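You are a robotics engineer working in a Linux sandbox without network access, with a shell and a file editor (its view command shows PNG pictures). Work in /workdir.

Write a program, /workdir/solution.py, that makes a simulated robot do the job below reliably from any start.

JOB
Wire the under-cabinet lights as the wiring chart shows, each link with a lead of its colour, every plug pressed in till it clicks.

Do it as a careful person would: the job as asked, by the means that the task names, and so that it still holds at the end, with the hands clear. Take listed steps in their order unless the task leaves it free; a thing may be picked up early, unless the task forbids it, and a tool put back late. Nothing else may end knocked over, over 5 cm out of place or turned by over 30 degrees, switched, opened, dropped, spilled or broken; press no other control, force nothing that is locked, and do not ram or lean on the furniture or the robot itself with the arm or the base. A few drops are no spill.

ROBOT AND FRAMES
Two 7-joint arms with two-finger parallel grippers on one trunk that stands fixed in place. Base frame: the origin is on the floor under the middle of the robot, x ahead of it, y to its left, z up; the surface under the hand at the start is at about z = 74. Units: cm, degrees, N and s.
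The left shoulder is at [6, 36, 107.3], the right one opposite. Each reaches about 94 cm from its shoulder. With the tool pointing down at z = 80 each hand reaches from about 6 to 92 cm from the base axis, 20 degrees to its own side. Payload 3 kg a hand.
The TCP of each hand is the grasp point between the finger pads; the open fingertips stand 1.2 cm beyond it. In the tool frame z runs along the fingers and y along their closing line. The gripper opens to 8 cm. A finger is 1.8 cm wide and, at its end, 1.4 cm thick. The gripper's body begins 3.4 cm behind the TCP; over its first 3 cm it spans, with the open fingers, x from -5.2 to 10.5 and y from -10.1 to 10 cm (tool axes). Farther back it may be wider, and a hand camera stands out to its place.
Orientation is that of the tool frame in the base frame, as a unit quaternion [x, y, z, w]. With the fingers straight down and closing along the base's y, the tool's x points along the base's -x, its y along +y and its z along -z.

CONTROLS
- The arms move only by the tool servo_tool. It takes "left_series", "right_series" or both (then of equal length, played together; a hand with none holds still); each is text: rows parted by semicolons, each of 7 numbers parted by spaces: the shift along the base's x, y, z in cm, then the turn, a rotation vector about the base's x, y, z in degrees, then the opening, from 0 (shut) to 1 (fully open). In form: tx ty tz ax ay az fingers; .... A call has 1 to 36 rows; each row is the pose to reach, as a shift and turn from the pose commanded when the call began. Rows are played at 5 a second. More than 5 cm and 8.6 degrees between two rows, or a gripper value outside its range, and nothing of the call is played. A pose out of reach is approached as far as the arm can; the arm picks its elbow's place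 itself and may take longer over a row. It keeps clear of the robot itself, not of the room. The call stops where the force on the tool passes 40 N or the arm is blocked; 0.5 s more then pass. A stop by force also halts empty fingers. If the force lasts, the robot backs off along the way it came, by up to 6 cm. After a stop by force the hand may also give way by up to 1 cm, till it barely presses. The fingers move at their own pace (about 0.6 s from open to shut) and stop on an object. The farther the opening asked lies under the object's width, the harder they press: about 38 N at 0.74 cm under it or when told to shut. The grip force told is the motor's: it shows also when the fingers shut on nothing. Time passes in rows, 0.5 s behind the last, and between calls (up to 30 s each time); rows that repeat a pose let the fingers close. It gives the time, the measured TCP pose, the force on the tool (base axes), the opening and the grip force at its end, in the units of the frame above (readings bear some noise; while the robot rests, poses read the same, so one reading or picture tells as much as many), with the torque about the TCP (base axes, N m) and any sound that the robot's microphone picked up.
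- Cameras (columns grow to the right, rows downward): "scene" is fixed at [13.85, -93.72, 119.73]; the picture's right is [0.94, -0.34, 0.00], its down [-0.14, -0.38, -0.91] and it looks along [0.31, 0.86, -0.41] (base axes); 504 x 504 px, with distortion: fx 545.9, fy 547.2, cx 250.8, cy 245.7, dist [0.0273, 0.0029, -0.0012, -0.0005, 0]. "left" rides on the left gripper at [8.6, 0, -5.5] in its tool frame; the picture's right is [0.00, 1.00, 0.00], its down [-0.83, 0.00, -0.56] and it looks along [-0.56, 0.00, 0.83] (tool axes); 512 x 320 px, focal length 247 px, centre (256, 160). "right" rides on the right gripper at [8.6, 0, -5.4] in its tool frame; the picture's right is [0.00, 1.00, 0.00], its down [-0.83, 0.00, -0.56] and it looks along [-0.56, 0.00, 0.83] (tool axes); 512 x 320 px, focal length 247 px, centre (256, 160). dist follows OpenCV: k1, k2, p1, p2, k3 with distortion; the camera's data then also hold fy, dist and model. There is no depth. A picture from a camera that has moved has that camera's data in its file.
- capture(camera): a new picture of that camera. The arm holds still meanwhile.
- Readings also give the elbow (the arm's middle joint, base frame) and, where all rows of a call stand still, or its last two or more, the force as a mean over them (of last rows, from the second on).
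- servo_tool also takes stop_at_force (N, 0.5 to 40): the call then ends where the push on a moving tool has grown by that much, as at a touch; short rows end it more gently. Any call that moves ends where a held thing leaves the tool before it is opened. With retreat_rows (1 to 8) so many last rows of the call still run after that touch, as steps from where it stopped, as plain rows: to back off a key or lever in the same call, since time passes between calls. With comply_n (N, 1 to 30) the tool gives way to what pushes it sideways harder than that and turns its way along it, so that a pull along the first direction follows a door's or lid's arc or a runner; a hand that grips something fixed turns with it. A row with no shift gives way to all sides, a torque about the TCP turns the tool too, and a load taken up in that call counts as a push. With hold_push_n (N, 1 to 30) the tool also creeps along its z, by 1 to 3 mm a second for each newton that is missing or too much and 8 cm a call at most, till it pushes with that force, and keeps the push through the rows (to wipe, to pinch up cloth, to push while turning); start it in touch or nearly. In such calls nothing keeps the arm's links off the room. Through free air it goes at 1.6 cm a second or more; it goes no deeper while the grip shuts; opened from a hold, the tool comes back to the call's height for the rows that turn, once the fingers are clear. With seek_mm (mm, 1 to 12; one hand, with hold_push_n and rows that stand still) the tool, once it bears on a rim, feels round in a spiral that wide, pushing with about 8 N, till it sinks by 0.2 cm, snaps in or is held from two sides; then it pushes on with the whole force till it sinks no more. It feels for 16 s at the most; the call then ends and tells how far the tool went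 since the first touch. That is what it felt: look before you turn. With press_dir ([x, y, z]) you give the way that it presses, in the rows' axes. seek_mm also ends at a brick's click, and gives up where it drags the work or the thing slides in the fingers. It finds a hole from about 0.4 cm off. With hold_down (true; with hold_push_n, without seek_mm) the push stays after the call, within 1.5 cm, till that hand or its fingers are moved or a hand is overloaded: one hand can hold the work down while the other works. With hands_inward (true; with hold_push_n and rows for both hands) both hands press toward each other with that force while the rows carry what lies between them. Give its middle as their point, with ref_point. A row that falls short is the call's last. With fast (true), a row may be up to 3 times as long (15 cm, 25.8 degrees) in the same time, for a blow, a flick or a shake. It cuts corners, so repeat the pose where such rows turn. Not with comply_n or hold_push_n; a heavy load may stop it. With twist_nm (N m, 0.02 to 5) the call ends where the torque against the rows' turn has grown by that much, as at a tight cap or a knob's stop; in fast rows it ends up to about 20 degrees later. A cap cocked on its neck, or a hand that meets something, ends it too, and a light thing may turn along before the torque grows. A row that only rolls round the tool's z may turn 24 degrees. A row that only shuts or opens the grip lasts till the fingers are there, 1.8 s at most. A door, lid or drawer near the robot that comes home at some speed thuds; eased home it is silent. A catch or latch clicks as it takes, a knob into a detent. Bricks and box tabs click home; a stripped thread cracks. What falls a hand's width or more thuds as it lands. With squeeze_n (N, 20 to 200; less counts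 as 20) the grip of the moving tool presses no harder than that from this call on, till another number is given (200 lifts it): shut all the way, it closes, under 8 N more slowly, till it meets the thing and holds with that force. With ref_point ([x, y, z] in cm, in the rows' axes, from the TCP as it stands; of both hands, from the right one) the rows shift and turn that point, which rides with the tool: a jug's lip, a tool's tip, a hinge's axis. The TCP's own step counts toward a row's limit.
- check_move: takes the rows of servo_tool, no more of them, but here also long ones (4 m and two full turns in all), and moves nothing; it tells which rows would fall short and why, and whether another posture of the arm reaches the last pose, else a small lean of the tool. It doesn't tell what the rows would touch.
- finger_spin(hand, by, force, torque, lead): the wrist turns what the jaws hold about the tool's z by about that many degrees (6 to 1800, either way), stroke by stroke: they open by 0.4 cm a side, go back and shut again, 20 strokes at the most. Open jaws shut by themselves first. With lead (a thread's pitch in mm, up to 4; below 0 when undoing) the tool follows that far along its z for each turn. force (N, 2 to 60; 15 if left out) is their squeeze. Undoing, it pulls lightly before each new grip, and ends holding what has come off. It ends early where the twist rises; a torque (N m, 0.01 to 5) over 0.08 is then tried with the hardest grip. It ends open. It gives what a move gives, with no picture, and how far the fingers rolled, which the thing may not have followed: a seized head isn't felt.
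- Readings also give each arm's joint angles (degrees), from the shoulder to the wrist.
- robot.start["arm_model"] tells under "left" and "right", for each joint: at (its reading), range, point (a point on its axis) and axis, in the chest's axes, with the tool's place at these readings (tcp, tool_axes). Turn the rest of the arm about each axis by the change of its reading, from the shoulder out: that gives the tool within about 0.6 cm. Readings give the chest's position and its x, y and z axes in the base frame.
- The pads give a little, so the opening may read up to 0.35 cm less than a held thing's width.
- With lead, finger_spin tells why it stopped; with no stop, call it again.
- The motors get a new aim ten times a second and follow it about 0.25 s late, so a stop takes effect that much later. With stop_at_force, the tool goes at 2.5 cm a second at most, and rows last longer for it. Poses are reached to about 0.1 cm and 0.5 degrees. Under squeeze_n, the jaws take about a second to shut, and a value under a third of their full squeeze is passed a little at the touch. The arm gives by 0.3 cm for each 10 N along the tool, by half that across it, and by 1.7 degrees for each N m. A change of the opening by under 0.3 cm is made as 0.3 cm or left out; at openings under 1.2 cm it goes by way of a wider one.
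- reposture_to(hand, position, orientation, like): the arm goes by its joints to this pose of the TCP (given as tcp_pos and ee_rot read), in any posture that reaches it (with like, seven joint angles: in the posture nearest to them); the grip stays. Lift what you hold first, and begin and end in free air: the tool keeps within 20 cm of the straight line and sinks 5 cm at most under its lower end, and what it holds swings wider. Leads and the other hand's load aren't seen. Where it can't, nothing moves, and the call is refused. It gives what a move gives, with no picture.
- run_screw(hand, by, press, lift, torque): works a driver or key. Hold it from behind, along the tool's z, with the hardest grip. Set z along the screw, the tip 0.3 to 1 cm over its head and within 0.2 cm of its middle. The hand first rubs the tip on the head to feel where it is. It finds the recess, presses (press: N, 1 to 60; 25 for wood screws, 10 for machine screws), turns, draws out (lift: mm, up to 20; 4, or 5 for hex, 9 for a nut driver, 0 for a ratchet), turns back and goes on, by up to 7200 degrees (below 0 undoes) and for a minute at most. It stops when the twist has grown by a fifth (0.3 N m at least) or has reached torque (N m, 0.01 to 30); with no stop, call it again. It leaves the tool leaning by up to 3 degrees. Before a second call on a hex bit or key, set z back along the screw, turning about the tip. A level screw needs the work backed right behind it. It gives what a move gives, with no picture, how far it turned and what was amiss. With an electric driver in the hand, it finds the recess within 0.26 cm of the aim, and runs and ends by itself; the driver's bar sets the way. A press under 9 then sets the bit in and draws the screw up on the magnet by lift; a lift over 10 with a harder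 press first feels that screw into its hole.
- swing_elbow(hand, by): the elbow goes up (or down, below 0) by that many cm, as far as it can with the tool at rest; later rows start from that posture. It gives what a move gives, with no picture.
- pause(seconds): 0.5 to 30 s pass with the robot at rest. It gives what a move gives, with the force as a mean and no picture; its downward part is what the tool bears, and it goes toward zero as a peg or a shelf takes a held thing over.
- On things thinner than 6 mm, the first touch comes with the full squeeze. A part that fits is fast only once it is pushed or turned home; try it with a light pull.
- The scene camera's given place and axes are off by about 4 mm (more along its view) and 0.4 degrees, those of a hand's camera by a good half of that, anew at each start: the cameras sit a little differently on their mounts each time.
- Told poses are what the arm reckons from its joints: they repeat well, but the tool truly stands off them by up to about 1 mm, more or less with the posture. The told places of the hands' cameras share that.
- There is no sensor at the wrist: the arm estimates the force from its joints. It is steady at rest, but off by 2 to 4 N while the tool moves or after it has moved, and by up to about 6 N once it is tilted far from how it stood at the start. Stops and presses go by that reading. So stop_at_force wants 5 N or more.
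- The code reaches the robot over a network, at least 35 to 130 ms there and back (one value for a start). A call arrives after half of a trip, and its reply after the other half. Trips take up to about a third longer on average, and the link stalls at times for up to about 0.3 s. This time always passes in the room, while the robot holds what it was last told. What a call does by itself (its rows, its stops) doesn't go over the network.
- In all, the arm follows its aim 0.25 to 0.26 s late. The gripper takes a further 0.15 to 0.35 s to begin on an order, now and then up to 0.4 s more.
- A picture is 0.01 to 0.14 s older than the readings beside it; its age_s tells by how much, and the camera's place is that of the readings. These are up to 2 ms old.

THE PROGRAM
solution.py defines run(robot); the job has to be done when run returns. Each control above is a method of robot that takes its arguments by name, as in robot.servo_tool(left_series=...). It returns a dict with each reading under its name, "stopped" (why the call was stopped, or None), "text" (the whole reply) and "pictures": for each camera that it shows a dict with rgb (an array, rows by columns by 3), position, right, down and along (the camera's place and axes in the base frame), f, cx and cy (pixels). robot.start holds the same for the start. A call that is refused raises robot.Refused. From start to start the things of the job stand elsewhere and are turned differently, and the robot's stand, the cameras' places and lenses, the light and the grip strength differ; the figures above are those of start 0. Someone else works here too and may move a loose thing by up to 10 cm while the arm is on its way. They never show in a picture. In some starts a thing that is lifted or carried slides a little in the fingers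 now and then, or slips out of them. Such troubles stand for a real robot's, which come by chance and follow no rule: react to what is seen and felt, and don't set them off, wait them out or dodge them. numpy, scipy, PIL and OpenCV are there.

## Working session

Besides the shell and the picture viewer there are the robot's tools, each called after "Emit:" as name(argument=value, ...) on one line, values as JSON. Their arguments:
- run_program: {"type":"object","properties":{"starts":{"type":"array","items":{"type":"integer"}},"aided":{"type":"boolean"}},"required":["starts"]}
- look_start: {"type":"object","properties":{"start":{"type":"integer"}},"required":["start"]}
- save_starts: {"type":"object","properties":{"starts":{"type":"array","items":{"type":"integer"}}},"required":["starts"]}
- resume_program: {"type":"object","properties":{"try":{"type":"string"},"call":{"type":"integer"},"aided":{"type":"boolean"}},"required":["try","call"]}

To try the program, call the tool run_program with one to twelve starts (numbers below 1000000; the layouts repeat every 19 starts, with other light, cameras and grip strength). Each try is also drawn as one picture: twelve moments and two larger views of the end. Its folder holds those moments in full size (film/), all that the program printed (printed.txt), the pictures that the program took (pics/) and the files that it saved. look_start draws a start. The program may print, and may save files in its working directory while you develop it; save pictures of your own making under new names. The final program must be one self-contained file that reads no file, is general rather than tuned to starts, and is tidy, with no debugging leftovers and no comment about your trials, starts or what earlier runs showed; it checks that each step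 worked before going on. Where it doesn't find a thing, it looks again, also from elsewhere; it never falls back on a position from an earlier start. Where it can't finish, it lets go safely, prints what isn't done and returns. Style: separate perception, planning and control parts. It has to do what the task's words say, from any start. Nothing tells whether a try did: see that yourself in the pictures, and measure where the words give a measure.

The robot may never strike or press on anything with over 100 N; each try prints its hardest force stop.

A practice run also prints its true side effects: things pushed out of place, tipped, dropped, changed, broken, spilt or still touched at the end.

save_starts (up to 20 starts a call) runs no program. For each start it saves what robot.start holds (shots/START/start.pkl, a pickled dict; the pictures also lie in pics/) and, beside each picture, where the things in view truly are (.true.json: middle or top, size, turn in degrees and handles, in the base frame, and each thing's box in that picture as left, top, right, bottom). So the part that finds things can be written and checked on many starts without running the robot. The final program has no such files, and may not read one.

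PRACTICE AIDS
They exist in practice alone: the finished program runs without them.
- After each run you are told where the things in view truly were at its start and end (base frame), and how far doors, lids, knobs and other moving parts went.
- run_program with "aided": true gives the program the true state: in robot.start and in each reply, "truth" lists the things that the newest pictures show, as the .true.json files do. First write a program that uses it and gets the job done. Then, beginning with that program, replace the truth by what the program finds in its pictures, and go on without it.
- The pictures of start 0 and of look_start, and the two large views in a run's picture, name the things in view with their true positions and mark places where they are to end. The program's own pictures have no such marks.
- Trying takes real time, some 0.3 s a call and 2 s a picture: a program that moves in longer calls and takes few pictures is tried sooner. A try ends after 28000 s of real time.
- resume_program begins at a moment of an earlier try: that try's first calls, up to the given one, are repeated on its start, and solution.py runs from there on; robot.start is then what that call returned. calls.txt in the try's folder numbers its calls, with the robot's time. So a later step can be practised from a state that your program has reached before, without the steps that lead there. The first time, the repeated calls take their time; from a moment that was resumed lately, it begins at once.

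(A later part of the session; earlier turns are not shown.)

```bash
cd /workdir && ls && wc -l dev/*.py && cat dev/p0_model.py
```

```text
dev
pics
runs
shots
solution.py
start0
tmp
   56 dev/base0.py
    6 dev/build.py
   15 dev/hook.py
   27 dev/load.py
  229 dev/p0_model.py
  323 dev/p1_percept.py
  318 dev/p2_plan.py
   93 dev/p3_control.py
  244 dev/p4_job.py
   29 dev/rec.py
   23 dev/vu.py
    8 dev/vv.py
 1371 total
"""Wire the under-cabinet lights: six leads, each plugged into the two sockets that the chart names.

Parts: the model of the things, perception, planning, control, and the job that ties them together.
Lengths are in cm, angles in degrees, and poses are 4 x 4 matrices in the base frame.
"""
import itertools
from dataclasses import dataclass

import cv2
import numpy as np
from scipy import ndimage
from scipy.optimize import least_squares
from scipy.spatial.transform import Rotation

# ======================================================================================================
# Model: the chart, the board, a lead and the hand
# ======================================================================================================

HANDS = ("left", "right")
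SIDE = {"left": 1.0, "right": -1.0}
TABLE_Z = 74.0
UP = np.array([0.0, 0.0, 1.0])

# The chart's links. The first socket of each is in the front row; the crowded hub is served first.
LINKS = (
    ("white", "hub 2", "range IN"),
    ("white", "hub 1", "sink IN"),
    ("white", "hub 3", "nook IN"),
    ("red", "dimmer OUT", "hub IN"),
    ("black", "driver OUT", "dimmer IN"),
    ("blue", "corner IN", "range OUT"),
)
COLOURS = ("white", "red", "black", "blue")

# Board frame: origin on the table under the middle of the front edge, x to the back, y to the left.
SOCKETS = {
    "driver OUT": (3.85, 27.44, 4.8),
    "dimmer IN": (3.85, 20.28, 4.4),
    "dimmer OUT": (3.85, 13.68, 4.4),
    "hub IN": (3.85, 5.85, 4.4),
    "hub 1": (3.85, 1.65, 4.4),
    "hub 2": (3.85, -2.52, 4.4),
    "hub 3": (3.85, -6.70, 4.4),
    "nook IN": (3.85, -15.18, 3.8),
    "corner IN": (3.85, -29.12, 3.8),
    "sink IN": (11.85, 6.96, 3.8),
    "range IN": (11.85, -6.94, 3.8),
    "range OUT": (11.85, -32.88, 3.8),
}
PLAIN_SOCKETS = ("dimmer IN", "dimmer OUT", "nook IN", "corner IN", "sink IN", "range IN", "range OUT")

# Boxes (x from, x to, y from, y to, top) with their shade.
PLATE = (0.0, 16.6, -40.0, 40.0, 1.6)
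DEVICES = (
    ((1.05, 5.75, 25.5, 29.9, 4.8), "dark"),
    ((1.05, 5.75, 29.9, 37.2, 4.8), "mixed"),
    ((1.05, 5.55, 12.05, 21.8, 4.4), "light"),
    ((1.05, 5.55, -8.8, 8.0, 4.4), "dark"),
    ((1.6, 5.1, -16.6, -13.8, 3.8), "light"),
    ((0.7, 6.3, -22.5, -16.9, 3.8), "light"),
    ((1.6, 5.1, -30.5, -27.8, 3.8), "light"),
    ((0.7, 6.3, -36.4, -30.8, 3.8), "light"),
    ((9.5, 13.1, 5.2, 34.7, 3.8), "light"),
    ((9.5, 13.1, -34.7, -5.2, 3.8), "light"),
    ((15.1, 16.7, -40.0, 40.0, 4.5), "dark"),
)
KNOB = (2.7, 5.1, 15.7, 18.2, 4.9)
CHART_FOOT, CHART_LEAN, CHART_TOP, CHART_HALF_WIDTH = 17.5, 31.0, 27.5, 32.0

# A plug, measured back from its tip, and its cord.
PIN_END, BODY_END, RELIEF_END = 1.0, 3.6, 4.8
BODY_MIDDLE = (PIN_END + BODY_END) / 2
BODY_HALF, CORD_RADIUS, CORD_LENGTH = 0.65, 0.23, 25.0

# Boxes of the hand in the tool frame (lower corner, upper corner).
HAND_BOXES = (
    ((-2.5, -10.1, -5.5), (2.5, 10.1, -3.4)),
    ((-3.2, -10.1, -12.6), (3.2, 10.1, -5.5)),
    ((-5.25, -1.7, -8.2), (-2.0, 1.7, -4.6)),
    ((7.6, -1.2, -7.4), (10.5, 1.2, -4.9)),
    ((3.2, -0.5, -10.0), (8.4, 0.5, -7.2)),
)


def finger_boxes(width):
    """Boxes of both fingers in the tool frame at this opening."""
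    half = width / 2
    one = (((-0.9, half, -1.0), (0.9, half + 1.45, 1.2)), ((-1.05, half + 0.3, -3.4), (1.05, half + 2.6, -1.0)))
    other = tuple(((a[0], -b[1], a[2]), (b[0], -a[1], b[2])) for a, b in one)
    return one + other


# ======================================================================================================
# Geometry
# ======================================================================================================

def unit(v):
    v = np.asarray(v, float)
    return v / np.maximum(np.linalg.norm(v, axis=-1, keepdims=True), 1e-9)


def turn(axis, degrees):
    """Rotation matrices about an axis, given as a letter or as vectors."""
    axis = np.eye(3)["xyz".index(axis)] if isinstance(axis, str) else unit(axis)
    vectors = axis * np.radians(np.asarray(degrees, float))[..., None]
    return Rotation.from_rotvec(vectors.reshape(-1, 3)).as_matrix().reshape(vectors.shape + (3,))


def rotation_vector(matrices):
    """Rotation vectors, in degrees."""
    vectors = Rotation.from_matrix(matrices.reshape(-1, 3, 3)).as_rotvec(degrees=True)
    return vectors.reshape(matrices.shape[:-1])


def transposed(matrices):
    return np.swapaxes(matrices, -1, -2)


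def make_pose(position, rotation):
    position, rotation = np.asarray(position, float), np.asarray(rotation, float)
    pose = np.zeros(np.broadcast_shapes(position.shape[:-1], rotation.shape[:-2]) + (4, 4))
    pose[..., :3, :3], pose[..., :3, 3], pose[..., 3, 3] = rotation, position, 1.0
    return pose


def shifted(pose, by):
    return make_pose(pose[..., :3, 3] + by, pose[..., :3, :3])


def to_outer(pose, points):
    """Points given in the frame of a pose, in the frame that the pose is given in."""
    return np.asarray(points, float) @ transposed(pose[..., :3, :3]) + pose[..., None, :3, 3]


def to_inner(pose, points):
    return (np.asarray(points, float) - pose[..., None, :3, 3]) @ pose[..., :3, :3]


def pose_gap(a, b):
    """Distance and angle between poses."""
    cosine = ((a[..., :3, :3] * b[..., :3, :3]).sum((-1, -2)) - 1) / 2
    return np.linalg.norm(a[..., :3, 3] - b[..., :3, 3], axis=-1), np.degrees(np.arccos(np.clip(cosine, -1, 1)))


def blend(a, b, share):
    """The pose at a share of the straight way from a to b."""
    vector = rotation_vector(b[..., :3, :3] @ transposed(a[..., :3, :3]))
    rotation = turn(vector, np.linalg.norm(vector, axis=-1) * share) @ a[..., :3, :3]
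    return make_pose(a[..., :3, 3] * (1 - share) + b[..., :3, 3] * share, rotation)


def subdivide(poses, step, angle):
    """Poses along a path (first axis), without its start, at most a step and an angle apart."""
    fine = []
    for a, b in zip(poses[:-1], poses[1:]):
        distance, rotation = pose_gap(a, b)
        count = int(max(1, np.ceil(max(np.max(distance) / step, np.max(rotation) / angle))))
        fine += [blend(a, b, (k + 1) / count) for k in range(count)]
    return fine


def box_corners(low, high):
    return np.array(list(itertools.product(*zip(low, high))), float)


def box_distance(points, low, high):
    """Signed distance of points from a box."""
    gap = np.maximum(np.asarray(low, points.dtype) - points, points - np.asarray(high, points.dtype))
    return np.sqrt((np.maximum(gap, 0) ** 2).sum(-1)) + np.minimum(gap.max(-1), 0)


def standing_box(box):
    """Lower and upper corner of a box that stands on the table."""
    return (box[0], box[2], 0.0), (box[1], box[3], box[4])


def across(axis):
    """Two directions square to an axis; the second is level."""
    level = unit(np.cross(UP, axis) + [0.0, 1e-6, 0.0])
    return np.cross(level, axis), level


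DOWN = np.diag([-1.0, 1.0, -1.0])


@dataclass
class Plug:
    """A plug: the middle of its body, the direction to its tip, and how far its faces are rolled from level."""
    colour: str
    centre: np.ndarray
    axis: np.ndarray
    roll: float = 0.0
    score: float = 1.0

    def frame(self, roll=0.0):
        """The frame at the tip: z along the plug, y square to a face, or rolled on by an angle."""
        return make_pose(self.at(0), np.c_[np.array(across(self.axis)).T, self.axis] @ turn("z", self.roll + roll))

    def with_pose(self, centre, axis, roll):
        """This plug moved a little, and rolled on by an angle."""
        face, (steep, level) = self.frame(roll)[:3, 1], across(axis)
        return Plug(self.colour, centre, axis, np.degrees(np.arctan2(-face @ steep, face @ level)), self.score)

    def at(self, back):
        """Points on the axis, measured back from the tip."""
        return self.centre + np.multiply.outer(BODY_MIDDLE - np.asarray(back, float), self.axis)

    @property
    def lying(self):
        return abs(self.axis[2]) < 0.14 and self.centre[2] < TABLE_Z + BODY_HALF + 0.35


class Board:
    """The board with the devices, at a pose."""

    def __init__(self, x, y, z, yaw):
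        self.place = np.array([x, y, z, yaw], float)
        self.pose = make_pose([x, y, z], turn("z", yaw))

    def point(self, local):
        return to_outer(self.pose, [local])[0]

    def socket(self, name):
        return self.point(SOCKETS[name])

    def seated_plug(self, colour, name):
        return Plug(colour, self.socket(name) + (BODY_MIDDLE - PIN_END) * UP, -UP)
```

```bash
cd /workdir && cat dev/p1_percept.py
```

```text
# ======================================================================================================
# Perception
# ======================================================================================================

def ramp(values, low, high):
    return np.clip((values - low) / (high - low), 0.0, 1.0)


class View:
    """A picture of a hand's camera. `mount` corrects the camera's place (cm) and axes (degrees)."""

    def __init__(self, picture, hand, tool_pose, width, mount):
        self.hand, self.mount, self.tool_pose, self.width = hand, mount, tool_pose, width
        self.told_origin = np.array(picture["position"], float)
        self.told_axes = np.array([picture["right"], picture["down"], picture["along"]], float).T
        self.focal, self.centre = picture["f"], np.array([picture["cx"], picture["cy"]])
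        self.rgb = np.asarray(picture["rgb"])
        self.shape = self.rgb.shape[:2]
        self.free = ~self.cover([to_outer(tool_pose, box_corners(*box)) for box in finger_boxes(width)], 11)
        self.features = self._features()
        self.maps = {}

    def _features(self):
        """Brightness, redness and yellowness as logarithms, each less that of the wooden table."""
        log = np.log(cv2.GaussianBlur(self.rgb.astype(np.float32), (0, 0), 0.6) + 10)
        features = np.dstack([log.mean(2), log[..., 0] - log[..., 1], log[..., 1] - log[..., 2]])
        samples = features[self.free][::7]
        wood = np.array([np.median(samples[:, 0]), 0.19, 0.28])
        for reach in (0.12, 0.07, 0.05):
            near = samples[np.linalg.norm(samples[:, 1:] - wood[1:], axis=1) < reach]
            wood = np.median(near, axis=0) if len(near) > 200 else wood
        self.wood = wood
        return (features - wood).astype(np.float32)

    def camera(self, mount=None):
        mount = self.mount if mount is None else mount
        axes = self.told_axes @ Rotation.from_rotvec(mount[3:], degrees=True).as_matrix()
        return self.told_origin + self.told_axes @ mount[:3], axes

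    def project(self, points, camera=None):
        """Pixel indices (column, row) of points, and their depths."""
        origin, axes = camera or self.camera()
        local = (np.asarray(points) - origin) @ axes
        depth = np.maximum(local[..., 2], 0.5)
        return self.centre - 0.5 + self.focal * local[..., :2] / depth[..., None], depth

    def cover(self, solids, margin):
        """The pixels that convex solids, given by their corners, cover."""
        mask = np.zeros(self.shape, np.uint8)
        for corners in solids:
            pixels, depth = self.project(corners)
            if depth.max() > 0.5:
                cv2.fillConvexPoly(mask, cv2.convexHull(np.round(pixels).astype(np.int32)), 1)
        return cv2.dilate(mask, np.ones((margin, margin), np.uint8)) > 0

    def sample(self, image, points, usable=None):
        """Values of an image at points, and whether each could be seen."""
        pixels, _ = self.project(points)
        column, row = np.round(pixels[..., 0]).astype(int), np.round(pixels[..., 1]).astype(int)
        inside = (column >= 0) & (column < self.shape[1]) & (row >= 0) & (row < self.shape[0])
        column, row = np.where(inside, column, 0), np.where(inside, row, 0)
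        return image[row, column], inside & (self.free if usable is None else usable)[row, column]

    def colour_map(self, colour, board):
        """How much each pixel looks like a lead of this colour, and the pixels where that tells something."""
        if colour not in self.maps:
            light, red, yellow = np.moveaxis(self.features, 2, 0)
            grey = -(red * self.wood[1] + yellow * self.wood[2]) / (self.wood[1:] @ self.wood[1:])
            neutral = ramp(-grey, -2.2, -1.7) * ramp(-red, -0.1, 0.0)
            likeness = {
                "red": ramp(red, 0.15, 0.55) * ramp(-yellow, -0.25, -0.05),
                "blue": ramp(grey, 1.2, 3.0),
                "white": ramp(grey, 0.25, 0.75) * neutral * ramp(light, -0.25, 0.1),
                "black": ramp(grey, 0.1, 0.65) * neutral * ramp(-light, 0.05, 0.35),
            }[colour]
            alike = {"white": ("light", "mixed"), "black": ("dark", "mixed")}.get(colour, ())
            solids = [to_outer(board.pose, box_corners((box[0], box[2], PLATE[4]), (box[1], box[3], box[4])))
                      for box, shade in DEVICES if shade in alike]
            self.maps[colour] = likeness.astype(np.float32), self.free & ~self.cover(solids, 5)
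        return self.maps[colour]


# ---------------------------------------------------------------------------------------- the board

def board_pattern():
    """Points of the board with the weights that their brightness and yellowness get in a match."""
    points, weights = [], []
    for (x0, x1, y0, y1, top), shade in DEVICES[:-1]:
        if shade != "mixed":
            for x, y in itertools.product((x0 + 0.7, x1 - 0.7), np.linspace(y0 + 0.6, y1 - 0.6, 6)):
                points.append((x, y, top))
                weights.append((1.0 if shade == "light" else -2.5, -1.0))
    for y in np.linspace(-39, 39, 30):
        points += [(0.4, y, PLATE[4]), (8.7, y, PLATE[4]), (-1.2, y, 0.0)]
        weights += [(0.0, 2.0), (0.0, 1.0), (0.0, -1.0)]
    for x, y in itertools.product((2.0, 4.0), (23.6, 10.0, -11.3, -25.1, 39.0, -38.5)):
        points.append((x, y, PLATE[4]))
        weights.append((0.0, 3.0))
    return np.array(points), np.array(weights)


def find_board(views):
    """The board's rough pose, by matching its pattern of light, dark and orange parts; None if not seen."""
    cell, pad = 0.4, 115
    points, weights = board_pattern()
    xs, ys = np.arange(30, 85, cell), np.arange(-40, 40, cell)
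    wide = np.meshgrid(xs[0] + cell * np.arange(-pad, len(xs) + pad),
                       ys[0] + cell * np.arange(-pad, len(ys) + pad), indexing="ij")
    layers = {}
    for height in np.unique(points[:, 2]):
        grid = np.dstack([*wide, np.full_like(wide[0], TABLE_Z + height)])
        total, count = 0.0, 0.0
        for view in views:
            values, seen = view.sample(view.features[..., ::2], grid)
            total, count = total + np.clip(values, -0.6, 0.6) * seen[..., None], count + seen[..., None]
        layers[height] = total / np.maximum(count, 1)
    best = (0.0, None)
    for yaw in np.arange(-20, 20.1, 0.8):
        match = np.zeros((len(xs), len(ys)))
        cells = pad + np.round(points @ turn("z", yaw).T / cell).astype(int)
        for (i, j, _), height, weight in zip(cells, points[:, 2], weights):
            match += layers[height][i:i + len(xs), j:j + len(ys)] @ weight
        i, j = np.unravel_index(match.argmax(), match.shape)
        best = max(best, (match[i, j], (xs[i], ys[j], TABLE_Z, yaw)), key=lambda item: item[0])
    return Board(*best[1]) if best[0] > 0.12 * np.abs(weights).sum() else None


def find_hole(view, guess, reach):
    """The pixel of a socket's dark hole near a guessed point, or None."""
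    cell = 0.05
    steps = np.arange(-40, 41) * cell
    dx, dy = np.meshgrid(steps, steps, indexing="ij")
    grid = guess + np.dstack([dx, dy, np.zeros_like(dx)])
    pixels, depth = view.project(grid)
    if depth[40, 40] > 42 or not view.sample(view.free, grid[25:56:5, 25:56:5])[1].all():
        return None
    pixels = pixels.astype(np.float32)
    patch = cv2.remap(np.exp(view.features[..., 0]), pixels[..., 0], pixels[..., 1], cv2.INTER_CUBIC,
                      borderMode=cv2.BORDER_REPLICATE)
    surround = cv2.morphologyEx(patch, cv2.MORPH_CLOSE, cv2.getStructuringElement(cv2.MORPH_ELLIPSE, (25, 25)))
    dark = cv2.GaussianBlur(1 - patch / surround, (0, 0), 3.0)
    i, j = np.unravel_index(np.where(np.hypot(dx, dy) < reach, dark, -1).argmax(), dark.shape)
    if dark[i, j] < 0.2 or np.hypot(dx[i, j], dy[i, j]) > reach - 2 * cell:
        return None
    mass = np.maximum(dark - 0.6 * dark[i, j], 0) * (np.hypot(dx - dx[i, j], dy - dy[i, j]) < 0.5)
    return view.project(np.tensordot(mass, grid, 2) / mass.sum())[0]


def refine_board(board, views, mounts):
    """Fit the board's pose and the cameras' mounts to the holes seen. Gives the board and the holes that agree."""
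    spread = np.array([5, 5, 0.12, 5] + 2 * [0.15, 0.15, 0.15, 0.2, 0.2, 0.2])
    prior = np.r_[board.place[:2], TABLE_Z, board.place[3], np.zeros(12)]
    agreeing = []
    for reach in (0.9, 0.6):
        holes = [(view, name, find_hole(view, board.socket(name), reach)) for view in views for name in PLAIN_SOCKETS]
        holes = [hole for hole in holes if hole[2] is not None]
        if len(holes) < 4:
            return board, []

        def misfit(values):
            trial, mount = Board(*values[:4]), dict(zip(HANDS, values[4:].reshape(2, 6)))
            return np.array([view.project(trial.socket(name), view.camera(mount[view.hand]))[0] - pixel
                             for view, name, pixel in holes]) / 0.8

        fit = least_squares(lambda values: np.r_[misfit(values).ravel(), (values - prior) / spread],
                            np.r_[board.place, mounts["left"], mounts["right"]], loss="soft_l1", x_scale=spread)
        board = Board(*fit.x[:4])
        mounts["left"][:], mounts["right"][:] = fit.x[4:].reshape(2, 6)
        agreeing = [hole[1] for hole, error in zip(holes, misfit(fit.x)) if np.linalg.norm(error) < 2.5]
    return board, agreeing


# ---------------------------------------------------------------------------------------- the plugs

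# Probes around a plug's outline: (back from the tip, sideways), in groups with a weight each.
PROBES = (
    (0.75, [(back, side) for back in (1.4, 2.3, 3.2) for side in (-0.4, 0.0, 0.4)]),
    (0.25, [(back, 0.0) for back in (4.0, 4.5, 5.0, 5.5)]),
    (-0.45, [(back, side) for back in (1.5, 2.3, 3.1) for side in (-1.2, 1.2)]),
    (-0.30, [(0.3, -0.6), (0.3, 0.6), (-0.5, 0.0), (-0.9, 0.0)]),
    (-0.25, [(back, side) for back in (4.6, 5.2) for side in (-0.75, 0.75)]),
)


def plug_scores(views, board, colour, centres, axes):
    """How well plugs at these poses agree with the pictures, up to 1, and from how many views they are seen."""
    total, count = 0.0, 0.0
    for view in views:
        likeness, usable = view.colour_map(colour, board)
        sideways = unit(np.cross(axes, centres - view.camera()[0]))
        score, share = 0.0, None
        for weight, probes in PROBES:
            back, side = np.array(probes).T[..., None]
            points = centres[..., None, :] + (BODY_MIDDLE - back) * axes[..., None, :] + side * sideways[..., None, :]
            values, seen = view.sample(likeness, points, usable)
            score = score + weight * ((values * seen).sum(-1) + 0.02) / (seen.sum(-1) + 0.06)
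            share = seen.mean(-1) ** 2 if share is None else share
        total, count = total + score * share, count + share
    return total / np.maximum(count, 0.8), count


def ring(radius, back):
    angles = np.arange(8) * np.pi / 4
    return np.c_[radius * np.cos(angles), radius * np.sin(angles), np.full(8, -back)]


# A plug's parts in its own frame: the corners of a convex core, and how far the part stands out around it.
BODY_PART = (box_corners((-0.45, -0.45, -BODY_END + 0.2), (0.45, 0.45, -PIN_END - 0.2)), BODY_HALF - 0.45)
RELIEF_PART = (np.r_[ring(0.42, BODY_END), ring(0.27, RELIEF_END)], 0.0)
PIN_PART = (np.array([(0.0, 0.0, -0.25), (0.0, 0.0, -PIN_END)]), 0.3)


def outline_distance(view, camera, pixels, frame, part):
    """Signed distance (pixels) from the outline of a plug's part."""
    corners, depth = view.project(to_outer(frame, part[0]), camera)
    corners = corners[cv2.convexHull(corners.astype(np.float32), returnPoints=False)[:, 0]]
    edges, offsets = np.roll(corners, -1, axis=0) - corners, pixels[:, None] - corners
    share = np.clip((offsets * edges).sum(-1) / np.maximum((edges ** 2).sum(-1), 1e-9), 0, 1)
    distance = np.sqrt(((offsets - share[..., None] * edges) ** 2).sum(-1).min(1))
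    inside = (edges[:, 0] * offsets[..., 1] - edges[:, 1] * offsets[..., 0] > 0).all(1)
    return np.where(inside, -distance, distance) - part[1] * view.focal / depth.mean()


def coloured_distance(view, camera, pixels, frame):
    return np.minimum(*(outline_distance(view, camera, pixels, frame, part) for part in (BODY_PART, RELIEF_PART)))


def outline_patch(view, board, colour, frame, band):
    """The telling pixels within a band (cm) of a plug's outline, with their likeness to its colour."""
    likeness, usable = view.colour_map(colour, board)
    (middle, end), depth = view.project(to_outer(frame, [(0, 0, -BODY_MIDDLE), (0, 0, -RELIEF_END + 0.3)]))
    scale, camera = view.focal / depth[0], view.camera()
    span = np.arange(-int(3.2 * scale), int(3.2 * scale) + 1, 1 + int(scale // 18))
    pixels = np.dstack(np.meshgrid(span + int(middle[0]), span + int(middle[1]))).reshape(-1, 2)
    pixels = pixels[((pixels >= 0) & (pixels < view.shape[::-1])).all(1)]
    distance = coloured_distance(view, camera, pixels, frame)
    on_pin = (outline_distance(view, camera, pixels, frame, PIN_PART) < 0.1 * scale) & (distance > -0.1 * scale)
    on_cord = (pixels - end) @ (end - middle) > 0
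    pixels = pixels[(np.abs(distance) < band * scale) & ~on_pin & ~on_cord & usable[pixels[:, 1], pixels[:, 0]]]
    return view, camera, pixels, likeness[pixels[:, 1], pixels[:, 0]]


def refine_plug(views, board, plug, lying):
    """Fit a plug's outline to the pictures; a lying plug is kept flat on the table."""
    if lying:
        plug = Plug(plug.colour, np.r_[plug.centre[:2], board.place[2] + BODY_HALF], unit(plug.axis * [1, 1, 0]))
    free = np.array([1, 1, not lying, not lying, 1, not lying])
    spread = np.array([1.5, 1.5, 1.5, 0.6, 0.6, 2.0, 0.15])

    def moved(values):
        moves = values[:6] * free
        axis = unit(plug.axis + moves[3:5] @ np.array(across(plug.axis)))
        return plug.with_pose(plug.centre + moves[:3], axis, np.degrees(moves[5]))

    def misfit(values):
        frame = moved(values).frame()
        return np.concatenate([values / spread] + [
            0.5 - 0.5 * np.tanh((coloured_distance(view, camera, pixels, frame) - values[6]) / softness) - likeness
            for view, camera, pixels, likeness in patches])

    for band, softness in ((0.8, 2.5), (0.5, 1.5), (0.35, 1.2)):
        patches = [outline_patch(view, board, plug.colour, plug.frame(), band) for view in views]
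        patches = [patch for patch in patches if len(patch[2]) > 30]
        if not patches:
            return Plug(plug.colour, plug.centre, plug.axis, score=0.0)
        starts = [np.array([0, 0, 0, 0, 0, roll, 0]) + 1e-3 for roll in np.radians([0, -15, 15, -30, 30, 45])]
        start = min(starts, key=lambda values: (misfit(values) ** 2).sum())
        plug = moved(least_squares(misfit, start, x_scale=0.1 * spread, max_nfev=10, ftol=1e-3).x)
    plug.score = float(plug_scores(views, board, plug.colour, plug.centre, plug.axis)[0])
    return plug


def sphere_directions(count):
    k = np.arange(count) + 0.5
    height, angle = 1 - 2 * k / count, k * np.pi * (3 - np.sqrt(5))
    return np.c_[np.sqrt(1 - height ** 2)[:, None] * np.c_[np.cos(angle), np.sin(angle)], height]


def find_plugs(views, board, colour, low, high, lying):
    """The plugs of a colour within a box, best first. With `lying`, only those flat on the table."""
    cell = 0.3
    heights = [board.place[2] + BODY_HALF] if lying else np.arange(low[2], high[2], cell)
    grid = np.stack(np.meshgrid(np.arange(low[0], high[0], cell), np.arange(low[1], high[1], cell), heights,
                                indexing="ij"), -1).astype(np.float32)
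    total, count = 0.0, 0.0
    for view in views:
        likeness, usable = view.colour_map(colour, board)
        scale = view.focal / np.linalg.norm(view.camera()[0] - (np.add(low, high) / 2))
        blobs = cv2.GaussianBlur(likeness, (0, 0), 0.36 * scale) - 0.6 * cv2.GaussianBlur(likeness, (0, 0), 1.5 * scale)
        values, seen = view.sample(blobs, grid, usable)
        total, count = total + values * seen, count + seen
    least_views = 1 if lying else 2
    thickness = total / np.maximum(count, 1) * (count >= least_views) + 0.01 * count
    peaks = (thickness == ndimage.maximum_filter(thickness, 5)) & (thickness > 0.4)
    if lying:
        angles = np.radians(np.arange(0, 360, 10))
        axes = np.c_[np.cos(angles), np.sin(angles), np.zeros_like(angles)]
    else:
        axes = sphere_directions(300)
    guesses = []
    for peak in grid[peaks][np.argsort(-thickness[peaks])[:60]]:
        centres = peak + np.multiply.outer([-0.8, -0.4, 0.0, 0.4, 0.8], axes)
        scores, _ = plug_scores(views, board, colour, centres, np.broadcast_to(axes, centres.shape))
        i, j = np.unravel_index(scores.argmax(), scores.shape)
        guesses.append(Plug(colour, centres[i, j], axes[j], score=scores[i, j]))
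    plugs, random = [], np.random.default_rng(0)
    level = np.array([1, 1, not lying])
    for plug in sorted(guesses, key=lambda plug: -plug.score)[:24]:
        for spread in (0.3, 0.15):
            centres = plug.centre + np.r_[[np.zeros(3)], random.normal(0, spread, (200, 3)) * level]
            axes = unit(plug.axis + np.r_[[np.zeros(3)], random.normal(0, 0.4 * spread, (200, 3)) * level])
            scores, seen_from = plug_scores(views, board, colour, centres, axes)
            best = np.argsort(-scores)[:6]
            plug = Plug(colour, centres[best].mean(0), unit(axes[best].mean(0)), score=scores[best].mean())
        if plug.score > 0.55 and seen_from[best[0]] > least_views - 0.6:
            plugs.append(plug)
    distinct = []
    for plug in sorted(plugs, key=lambda plug: -plug.score):
        if all(np.linalg.norm(plug.centre - other.at([1.5, 2.3, 3.3, 4.5]), axis=1).min() > 1.1 for other in distinct):
            distinct.append(plug)
    return distinct
```

```bash
cd /workdir && cat dev/p2_plan.py dev/p3_control.py
```

```text
# ======================================================================================================
# Planning
# ======================================================================================================

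CAMERA_IN_TOOL, CAMERA_PITCH = np.array([8.6, 0.0, -5.45]), 56.0
GATE_Z, CARRY_Z = TABLE_Z + 32.0, TABLE_Z + 22.0
GRIP_BACK = 3.1
APPROACH_WIDTH, RELEASE_WIDTH = 2.8, 2.1
INFEASIBLE = 1e3


def edge_points(boxes, spacing):
    """Points along the edges of boxes."""
    points = []
    for low, high in boxes:
        for a, b in itertools.combinations(box_corners(low, high), 2):
            if np.count_nonzero(a != b) == 1:
                points.append(np.linspace(a, b, 1 + int(np.ceil(np.linalg.norm(a - b) / spacing))))
    return np.unique(np.round(np.concatenate(points), 2), axis=0)


def cord_between(one, other):
    """The likely run of the cord between two plugs: a smooth curve of the cord's length."""
    a, b, share = one.at(RELIEF_END), other.at(RELIEF_END), np.linspace(0, 1, 26)[:, None]
    for reach in np.arange(2.0, 18.0, 0.5):
        curve = ((1 - share) ** 3 * a + 3 * share * (1 - share) ** 2 * (a - reach * one.axis)
                 + 3 * share ** 2 * (1 - share) * (b - reach * other.axis) + share ** 3 * b)
        if np.linalg.norm(np.diff(curve, axis=0), axis=1).sum() > CORD_LENGTH - 2:
            break
    return curve


class Obstacles:
    """The table, the board and the chart, with plugs (to be kept clear of) and cords (which may be brushed)."""

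    def __init__(self, board, plugs=(), cords=()):
        self.board = board
        self.boxes = [standing_box(box) for box in (PLATE, KNOB, *(box for box, _ in DEVICES))]
        corners = np.concatenate([box_corners(*box)[1::2] for box in self.boxes])
        spheres = [np.c_[to_outer(board.pose, corners), np.zeros(len(corners))]]
        spheres += [np.c_[plug.at([0.4, 1.5, 2.3, 3.1, 4.3]), [0.3, 0.75, 0.75, 0.75, 0.35]] for plug in plugs]
        self.spheres = np.concatenate(spheres)
        self.cords = np.concatenate([np.full((1, 3), 1e3), *cords])

    def distance(self, points):
        """Distance of points from the table, the board and the chart."""
        local = to_inner(self.board.pose, points).astype(np.float32)
        x, y, z = np.moveaxis(local, -1, 0)
        lean = np.radians(CHART_LEAN)
        chart = np.maximum.reduce([(CHART_FOOT - x) * np.cos(lean) + z * np.sin(lean), z - CHART_TOP,
                                   np.abs(y) - CHART_HALF_WIDTH])
        distance = np.minimum(z, chart)
        near = (z < 13) & (x > -8)
        distance[near] = np.minimum.reduce([distance[near]] + [box_distance(local[near], *b) for b in self.boxes])
        return distance

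    @staticmethod
    def _from_hand(poses, width, points, radii):
        """Distances of the hand at poses from those of the spheres that lie near any of them."""
        places = poses[..., :3, 3].reshape(-1, 3)
        near = box_distance(points, places.min(0), places.max(0)) < 18
        near[0] = True
        local = to_inner(poses, points[near]).astype(np.float32)
        boxes = HAND_BOXES + finger_boxes(width)
        return np.minimum.reduce([box_distance(local, *box) for box in boxes]) - radii[near]

    def clearance(self, poses, width):
        """Least gap between the hand at these poses and the firm things."""
        outline = np.concatenate([edge_points(HAND_BOXES, 1.5), edge_points(finger_boxes(width), 1.2)])
        to_things = self._from_hand(poses, width, self.spheres[:, :3], self.spheres[:, 3]).min(-1)
        return np.minimum(self.distance(to_outer(poses, outline)).min(-1), to_things)

    def brush(self, poses, width):
        """How far the hand at these poses would push cords aside."""
        gaps = self._from_hand(poses, width, self.cords, np.full(len(self.cords), CORD_RADIUS + 0.5))
        return np.sqrt((np.minimum(gaps, 0) ** 2).sum(-1))


class Arm:
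    """The kinematics of one arm, for many postures at once."""

    def __init__(self, model, chest):
        self.zero = np.array(model["at"], float)
        self.low, self.high = np.array(model["range"], float).T
        self.points = to_outer(chest, model["point"])
        self.axes = unit(np.array(model["axis"], float) @ chest[:3, :3].T)
        self.tool = chest @ make_pose(model["tcp"], Rotation.from_matrix(np.array(model["tool_axes"]).T).as_matrix())

    def forward(self, joints):
        """The tool's poses, and the points and axes of the joints."""
        rotation, shift = np.tile(np.eye(3), (len(joints), 1, 1)), np.zeros((len(joints), 3))
        points, axes = [], []
        for point, axis, angle in zip(self.points, self.axes, np.radians(joints - self.zero).T):
            points.append(rotation @ point + shift)
            axes.append(rotation @ axis)
            cross = np.cross(np.eye(3), axis)
            rotation = rotation @ (np.eye(3) + np.multiply.outer(np.sin(angle), cross)
                                   + np.multiply.outer(1 - np.cos(angle), cross @ cross))
            shift = points[-1] - rotation @ point
        return make_pose(shift, rotation) @ self.tool, np.stack(points, 1), np.stack(axes, 1)

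    def solve(self, joints, targets, rounds, centring):
        """Postures near the given ones that reach the targets, drawn a little toward the joints' middles."""
        middle, half = (self.low + self.high) / 2, (self.high - self.low) / 2
        for left in range(rounds, 0, -1):
            tool, points, axes = self.forward(joints)
            error = np.c_[(targets[:, :3, 3] - tool[:, :3, 3]) / 25,
                          np.radians(rotation_vector(targets[:, :3, :3] @ transposed(tool[:, :3, :3])))]
            error /= np.maximum(1, np.linalg.norm(error, axis=1, keepdims=True) / 0.5)
            jacobian = np.concatenate([np.cross(axes, tool[:, None, :3, 3] - points) / 25, axes], 2)
            wish = -centring * (left > 1) * ((joints - middle) / half) ** 3
            error -= (wish[:, None] @ jacobian)[:, 0]
            weights = np.linalg.solve(transposed(jacobian) @ jacobian + 1e-3 * np.eye(6), error[..., None])
            joints = np.clip(joints + np.degrees(wish + (jacobian @ weights)[..., 0]), self.low, self.high)
        return joints

    def strain(self, joints, targets, obstacles):
        """The cost of postures: for nearness to the joints' ends and to things, or for missing the targets."""
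        tool, points, _ = self.forward(joints)
        distance, angle = pose_gap(tool, targets)
        margin = np.minimum(joints - self.low, self.high - joints)
        elbow, wrist = points[:, 3], points[:, 5]
        links = np.stack([tool[:, :3, 3] - 15 * tool[:, :3, 2], tool[:, :3, 3] - 22 * tool[:, :3, 2], wrist,
                          0.65 * wrist + 0.35 * elbow, 0.35 * wrist + 0.65 * elbow, elbow], 1)
        to_things = obstacles.distance(links).min(1) - 6.5
        to_column = box_distance(links, self.points[1] - [0, 0, 40], self.points[1]).min(1) - 16
        cost = ((1 - np.minimum(margin, 30) / 30) ** 2).sum(1)
        cost += (1 - np.minimum(np.minimum(to_things, to_column), 5) / 5) ** 2
        missed = (distance > 0.5) | (angle > 2) | (margin.min(1) < 2) | (to_things < 0) | (to_column < 0)
        return cost + INFEASIBLE * missed

    def postures_for(self, paths, obstacles, seeds=10):
        """For each path (second axis; the first runs along it) the best posture to begin it in, and its cost."""
        count = paths.shape[1]
        paths = np.repeat(paths, seeds, axis=1)
        random = np.random.default_rng(0)
        spread = random.uniform(-1, 1, (count * seeds, 7)) * [70, 40, 70, 40, 160, 40, 150]
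        first = self.solve(np.clip([0, 10, 0, 115, 0, 50, -45] + spread, self.low, self.high), paths[0], 30, 0.3)
        cost = self.strain(first, paths[0], obstacles)
        alive = np.flatnonzero(cost < INFEASIBLE)
        joints = first[alive]
        for targets in subdivide(paths, 7.0, 15.0):
            if not len(alive):
                break
            before, joints = joints, self.solve(joints, targets[alive], 3, 0.05)
            whirl = (np.abs(joints - before)[:, :6].max(1) / 40) ** 2
            cost[alive] = np.maximum(cost[alive], self.strain(joints, targets[alive], obstacles) + whirl)
            alive, joints = alive[cost[alive] < INFEASIBLE], joints[cost[alive] < INFEASIBLE]
        best = cost.reshape(count, seeds).argmin(1) + seeds * np.arange(count)
        return first[best], cost[best]


def viewpoint(target, azimuth, elevation, distance):
    """The tool's pose at which its camera looks at a target; at azimuth 0 it looks from the robot's side."""
    rotation = turn("z", azimuth) @ turn("y", elevation - CAMERA_PITCH) @ DOWN
    along = turn("z", azimuth) @ turn("y", elevation) @ [1.0, 0.0, 0.0]
    return make_pose(np.asarray(target) - distance * along - rotation @ CAMERA_IN_TOOL, rotation)


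def gate_over(poses):
    """Poses high over these, where the arm is free to change its posture."""
    place = poses[..., :3, 3]
    return make_pose(np.stack([np.clip(place[..., 0], 44, 58), place[..., 1], np.maximum(place[..., 2], GATE_Z)], -1),
                     poses[..., :3, :3])


def plug_frames(tip, axis, rolls):
    """Frames at a plug's tip: z along the plug, y the way the fingers close, rolled from level by these angles."""
    return make_pose(tip, np.c_[np.array(across(axis)).T, axis] @ turn("z", rolls))


def grip_pose(slant, offset):
    """The tool in a plug's frame: slanted against the plug (above 0 with the camera on the pin's side)."""
    slant = np.asarray(slant, float)
    return make_pose(np.stack(np.broadcast_arrays(np.sign(slant) * offset, 0.0, -GRIP_BACK), -1), turn("y", -slant))


def backed_off(frames, tools, distance):
    """Tool poses drawn back from plugs, half along the fingers and half square to the plug."""
    back = -tools[..., :3, 2]
    square = unit(back - frames[..., :3, 2] * (back * frames[..., :3, 2]).sum(-1, keepdims=True))
    return shifted(tools, distance * unit(back + square))


def twisting(starts, ends, long_way, count):
    """Poses from starts to ends, in which the fingers swing the short way and the hand rolls either way."""
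    z0, z1 = starts[..., :3, 2], ends[..., :3, 2]
    pivot, swing = np.cross(z0, z1), np.degrees(np.arccos(np.clip((z0 * z1).sum(-1), -1, 1)))
    rest = transposed(turn(pivot, swing) @ starts[..., :3, :3]) @ ends[..., :3, :3]
    roll = np.degrees(np.arctan2(rest[..., 1, 0], rest[..., 0, 0]))
    roll = roll - 360 * np.sign(roll) * long_way
    return [make_pose(starts[..., :3, 3] * (1 - share) + ends[..., :3, 3] * share,
                      turn(pivot, swing * share) @ starts[..., :3, :3] @ turn("z", roll * share))
            for share in np.arange(1, count + 1) / count]


def crowding(clearance, least, ample):
    """The cost of a gap: nothing when it is ample, infeasible under the least."""
    return (1 - ramp(clearance, least, ample)) ** 2 + INFEASIBLE * (clearance < least)


@dataclass
class Transfer:
    """A way to bring a plug over a socket."""
    hand: str
    cost: float
    joints: np.ndarray      # the posture at the gate
    gate: np.ndarray
    hover: np.ndarray
    frame: np.ndarray       # the plug's frame
    grip: np.ndarray        # the tool in the plug's frame
    carry: np.ndarray       # poses from the grasp to over the socket


LIFT_OVER_SOCKET = 1.0
TUNE = dict(yaw=45.0, drag=6.0, drag_dir=0.0)


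class Planner:
    """Chooses the arm, the grasp, the way and the hand's bearing at the socket."""

    def __init__(self, arms):
        self.arms = arms

    def tour(self, hand, poses, obstacles):
        """The gate and the posture in which to begin a round of viewpoints; None where it is out of reach."""
        path = np.array([gate_over(poses[0]), *poses])
        joints, cost = self.arms[hand].postures_for(path[:, None], obstacles, seeds=40)
        return (path[0], joints[0]) if cost[0] < INFEASIBLE else None

    @staticmethod
    def grasps(plug, obstacles):
        """The plug's frames, the grips' slants and offsets, and their costs."""
        if plug.lying:
            options = itertools.product((0, 180), (40, 46, 55, 65, 75, -58, -65, -75), (0.93,))
        else:
            options = itertools.product(range(0, 360, 15), (34, 42, 50, 60, 72, -34, -42, -50, -60, -72), (0.3, 0.9))
        roll, slant, offset = np.array(list(options), float).T
        frames = plug_frames(plug.at(0), plug.axis, roll)
        tools = frames @ grip_pose(slant, offset)
        cost = crowding(obstacles.clearance(tools, APPROACH_WIDTH), 0.0, 0.8) + 0.5 * offset
        good = cost < INFEASIBLE
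        frames, tools, slant, offset, cost = frames[good], tools[good], slant[good], offset[good], cost[good]
        if good.any():
            way_in = np.array([backed_off(frames, tools, distance) for distance in (1.5, 3.5, 6.0, 9.0)])
            cost += crowding(obstacles.clearance(way_in, APPROACH_WIDTH).min(0), 0.3, 1.5)
            cost += 0.5 * obstacles.brush(np.array([tools, *way_in]), APPROACH_WIDTH).max(0)
        return frames, slant, offset, cost

    @staticmethod
    def insertions(socket, slant, offset, obstacles):
        """The frames of a plug over the socket for each bearing, and their costs for this grip."""
        frames = plug_frames(socket + LIFT_OVER_SOCKET * UP, -UP, np.arange(0, 360, 10.0))
        over = frames @ grip_pose(slant, offset)
        home = shifted(over, -(LIFT_OVER_SOCKET + PIN_END) * UP)
        cost = crowding(obstacles.clearance(home, RELEASE_WIDTH), 0.2, 1.2)
        cost += crowding(obstacles.clearance(backed_off(frames, home, 4.0), RELEASE_WIDTH), 0.3, 1.5)
        return frames, cost + 0.15 * obstacles.brush(home, RELEASE_WIDTH)

    def transfers(self, plug, socket, at_plug, at_socket, partner_side=None, hands=HANDS):
        """Ways to bring a plug over a socket, best first. `partner_side` is where a loose lead's other plug lies."""
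        frames, slant, offset, grasp_cost = self.grasps(plug, at_plug)
        board_front = -at_plug.board.pose[:3, 0]
        pairs, by_grip = [], {}
        for k in np.flatnonzero(grasp_cost < INFEASIBLE):
            key = (slant[k], offset[k])
            if key not in by_grip:
                by_grip[key] = self.insertions(socket, *key, at_socket)
            ends, cost = by_grip[key]
            hand_side = ends[:, :3, 0] * np.sign(slant[k])
            cost = cost + grasp_cost[k] + 0.6 * (1 - hand_side @ board_front) + (abs(slant[k]) / 70) ** 4
            if partner_side is None:
                cost = cost + (pose_gap(frames[k], ends)[1] / 130) ** 2
            else:
                arch = ends[:, :3, 1] * np.sign(frames[k, :3, 1] @ partner_side)
                cost = cost + 4 * (arch @ board_front - np.sin(np.radians(TUNE['yaw']))) ** 2
            pairs += [(cost[j], k, ends[j]) for j in np.argsort(cost)[:12] if cost[j] < INFEASIBLE]
        pairs = sorted(pairs, key=lambda pair: pair[0])[:36]
        if not pairs:
            return []
        ways = (0, 1) if partner_side is not None else (0,)
        cost, index, ends, long_way = (np.array(column) for column in
                                       zip(*(pair + (way,) for pair in pairs for way in ways)))
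        grips = grip_pose(slant[index], offset[index])
        grasp, over = frames[index] @ grips, ends @ grips
        hover = backed_off(frames[index], grasp, 9.0)
        if partner_side is None:
            carry = self._tethered_way(grasp, over, at_socket)
        else:
            carry = self._loose_way(grasp, over, long_way, board_front)
        cost += crowding(at_socket.clearance(np.array(subdivide(carry[:-1], 4.0, 20.0)), 1.3).min(0), 0.4, 1.5)
        paths = np.array([gate_over(hover), hover, grasp, *carry, shifted(over, -3.0 * UP)])
        found = []
        for hand in hands:
            joints, strain = self.arms[hand].postures_for(paths, at_socket)
            found += [Transfer(hand, cost[k] + strain[k], joints[k], paths[0, k], hover[k], frames[index[k]], grips[k],
                               carry[:, k]) for k in np.flatnonzero(cost + strain < INFEASIBLE)]
        return sorted(found, key=lambda transfer: transfer.cost)

    @staticmethod
    def _at_height(poses, height):
        return shifted(poses, np.multiply.outer(height - poses[..., 2, 3], UP))

    def _loose_way(self, grasp, over, long_way, board_front):
        """Up, round and down in front of the board, so that the lead's other plug trails onto the table there."""
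        away = turn("z", TUNE['drag_dir']) @ board_front
        ahead = shifted(over, TUNE['drag'] * away + 1.0 * UP)
        lifted, staged = self._at_height(grasp, CARRY_Z), self._at_height(ahead, CARRY_Z)
        return np.array([shifted(grasp, 2.0 * UP), lifted, *twisting(lifted, staged, long_way, 6), ahead,
                         shifted(over, 1.0 * UP), over])

    def _tethered_way(self, grasp, over, obstacles):
        """Up over the seated plugs, across and down."""
        height = obstacles.board.place[2] + 12.0
        lifted, staged = self._at_height(grasp, height - 2.0), self._at_height(over, height)
        return np.array([shifted(grasp, 2.0 * UP), lifted, *twisting(lifted, staged, 0, 4), over])


# ======================================================================================================
# Control
# ======================================================================================================

FULL_WIDTH = 8.0


class Setback(Exception):
    """A step did not work out."""


class Rig:
    """The robot's controls, in terms of poses, with its newest readings."""

    def __init__(self, robot):
        self.robot, self.readings = robot, dict(robot.start)
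        self.mounts = {hand: np.zeros(6) for hand in HANDS}
        self.opening = {hand: FULL_WIDTH for hand in HANDS}
        self.sounds = []

    def call(self, control, **arguments):
        try:
            reply = getattr(self.robot, control)(**arguments)
        except self.robot.Refused as refusal:
            raise Setback(f"{control} was refused: {refusal}") from None
        self.readings.update(reply)
        self.sounds += [line for line in reply["text"].splitlines() if line.startswith("heard")]
        return reply

    def heard(self, sound, since):
        return any(sound in line for line in self.sounds[since:])

    def pose(self, hand):
        return make_pose(self.readings[hand + "_tcp_pos"],
                         Rotation.from_quat(self.readings[hand + "_ee_rot"]).as_matrix())

    def width(self, hand):
        return self.readings[hand + "_gripper_width"]

    def arms(self):
        chest = make_pose(self.readings["chest position"], np.array(self.readings["chest axes"]).T)
        return {hand: Arm(self.robot.start["arm_model"][hand], chest) for hand in HANDS}

    def view(self, hand):
        picture = self.call("capture", camera=hand)["pictures"][hand]
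        return View(picture, hand, self.pose(hand), self.width(hand), self.mounts[hand])

    def series(self, hand, poses):
        """The rows that lead the hand through poses, as an argument of servo_tool."""
        start, poses = self.pose(hand), np.array(poses)
        rows = np.c_[poses[:, :3, 3] - start[:3, 3], rotation_vector(poses[:, :3, :3] @ start[:3, :3].T),
                     np.full(len(poses), self.opening[hand] / FULL_WIDTH)]
        return {hand + "_series": ";".join(" ".join(f"{value:.3f}" for value in row) for row in rows)}

    def in_reach(self, hand, poses):
        """Whether the arm can follow a path from where it stands."""
        poses = subdivide([self.pose(hand), *poses], 40.0, 50.0)
        return "every row is in reach" in self.robot.check_move(**self.series(hand, poses))["text"]

    def follow(self, hand, poses, step=4.0, angle=7.5, **options):
        """Move through poses. Gives why the move was stopped, or None."""
        rows = subdivide([self.pose(hand), *poses], step, angle)
        while rows:
            turned = pose_gap(self.pose(hand), np.array(rows[:36]))[1]
            count = max(1, int(np.argmax(np.r_[turned, 180] > 150)))
            part, rows = subdivide([self.pose(hand), rows[0]], 4.8, 8.3) + rows[1:count], rows[count:]
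            part, rows = part[:36], part[36:] + rows
            stopped = self.call("servo_tool", **self.series(hand, part), **options)["stopped"]
            if stopped:
                return stopped
        return None

    def go(self, hand, poses, **options):
        """Move through poses, which must succeed."""
        stopped = self.follow(hand, poses, **options)
        distance, angle = pose_gap(self.pose(hand), poses[-1])
        if stopped or distance > 1.0 or angle > 4.0:
            raise Setback(f"the {hand} hand did not arrive: {stopped or 'it fell short'}")

    def stay(self, hand, rows, **options):
        return self.call("servo_tool", **self.series(hand, [self.pose(hand)] * rows), **options)

    def set_fingers(self, hand, width):
        self.opening[hand] = width
        self.stay(hand, 4)

    def reposture(self, hand, pose, joints):
        self.call("reposture_to", hand=hand, position=pose[:3, 3].tolist(),
                  orientation=Rotation.from_matrix(pose[:3, :3]).as_quat().tolist(), like=list(map(float, joints)))
        if pose_gap(self.pose(hand), pose)[0] > 1.5:
            raise Setback(f"the {hand} arm did not reach its new posture")
```

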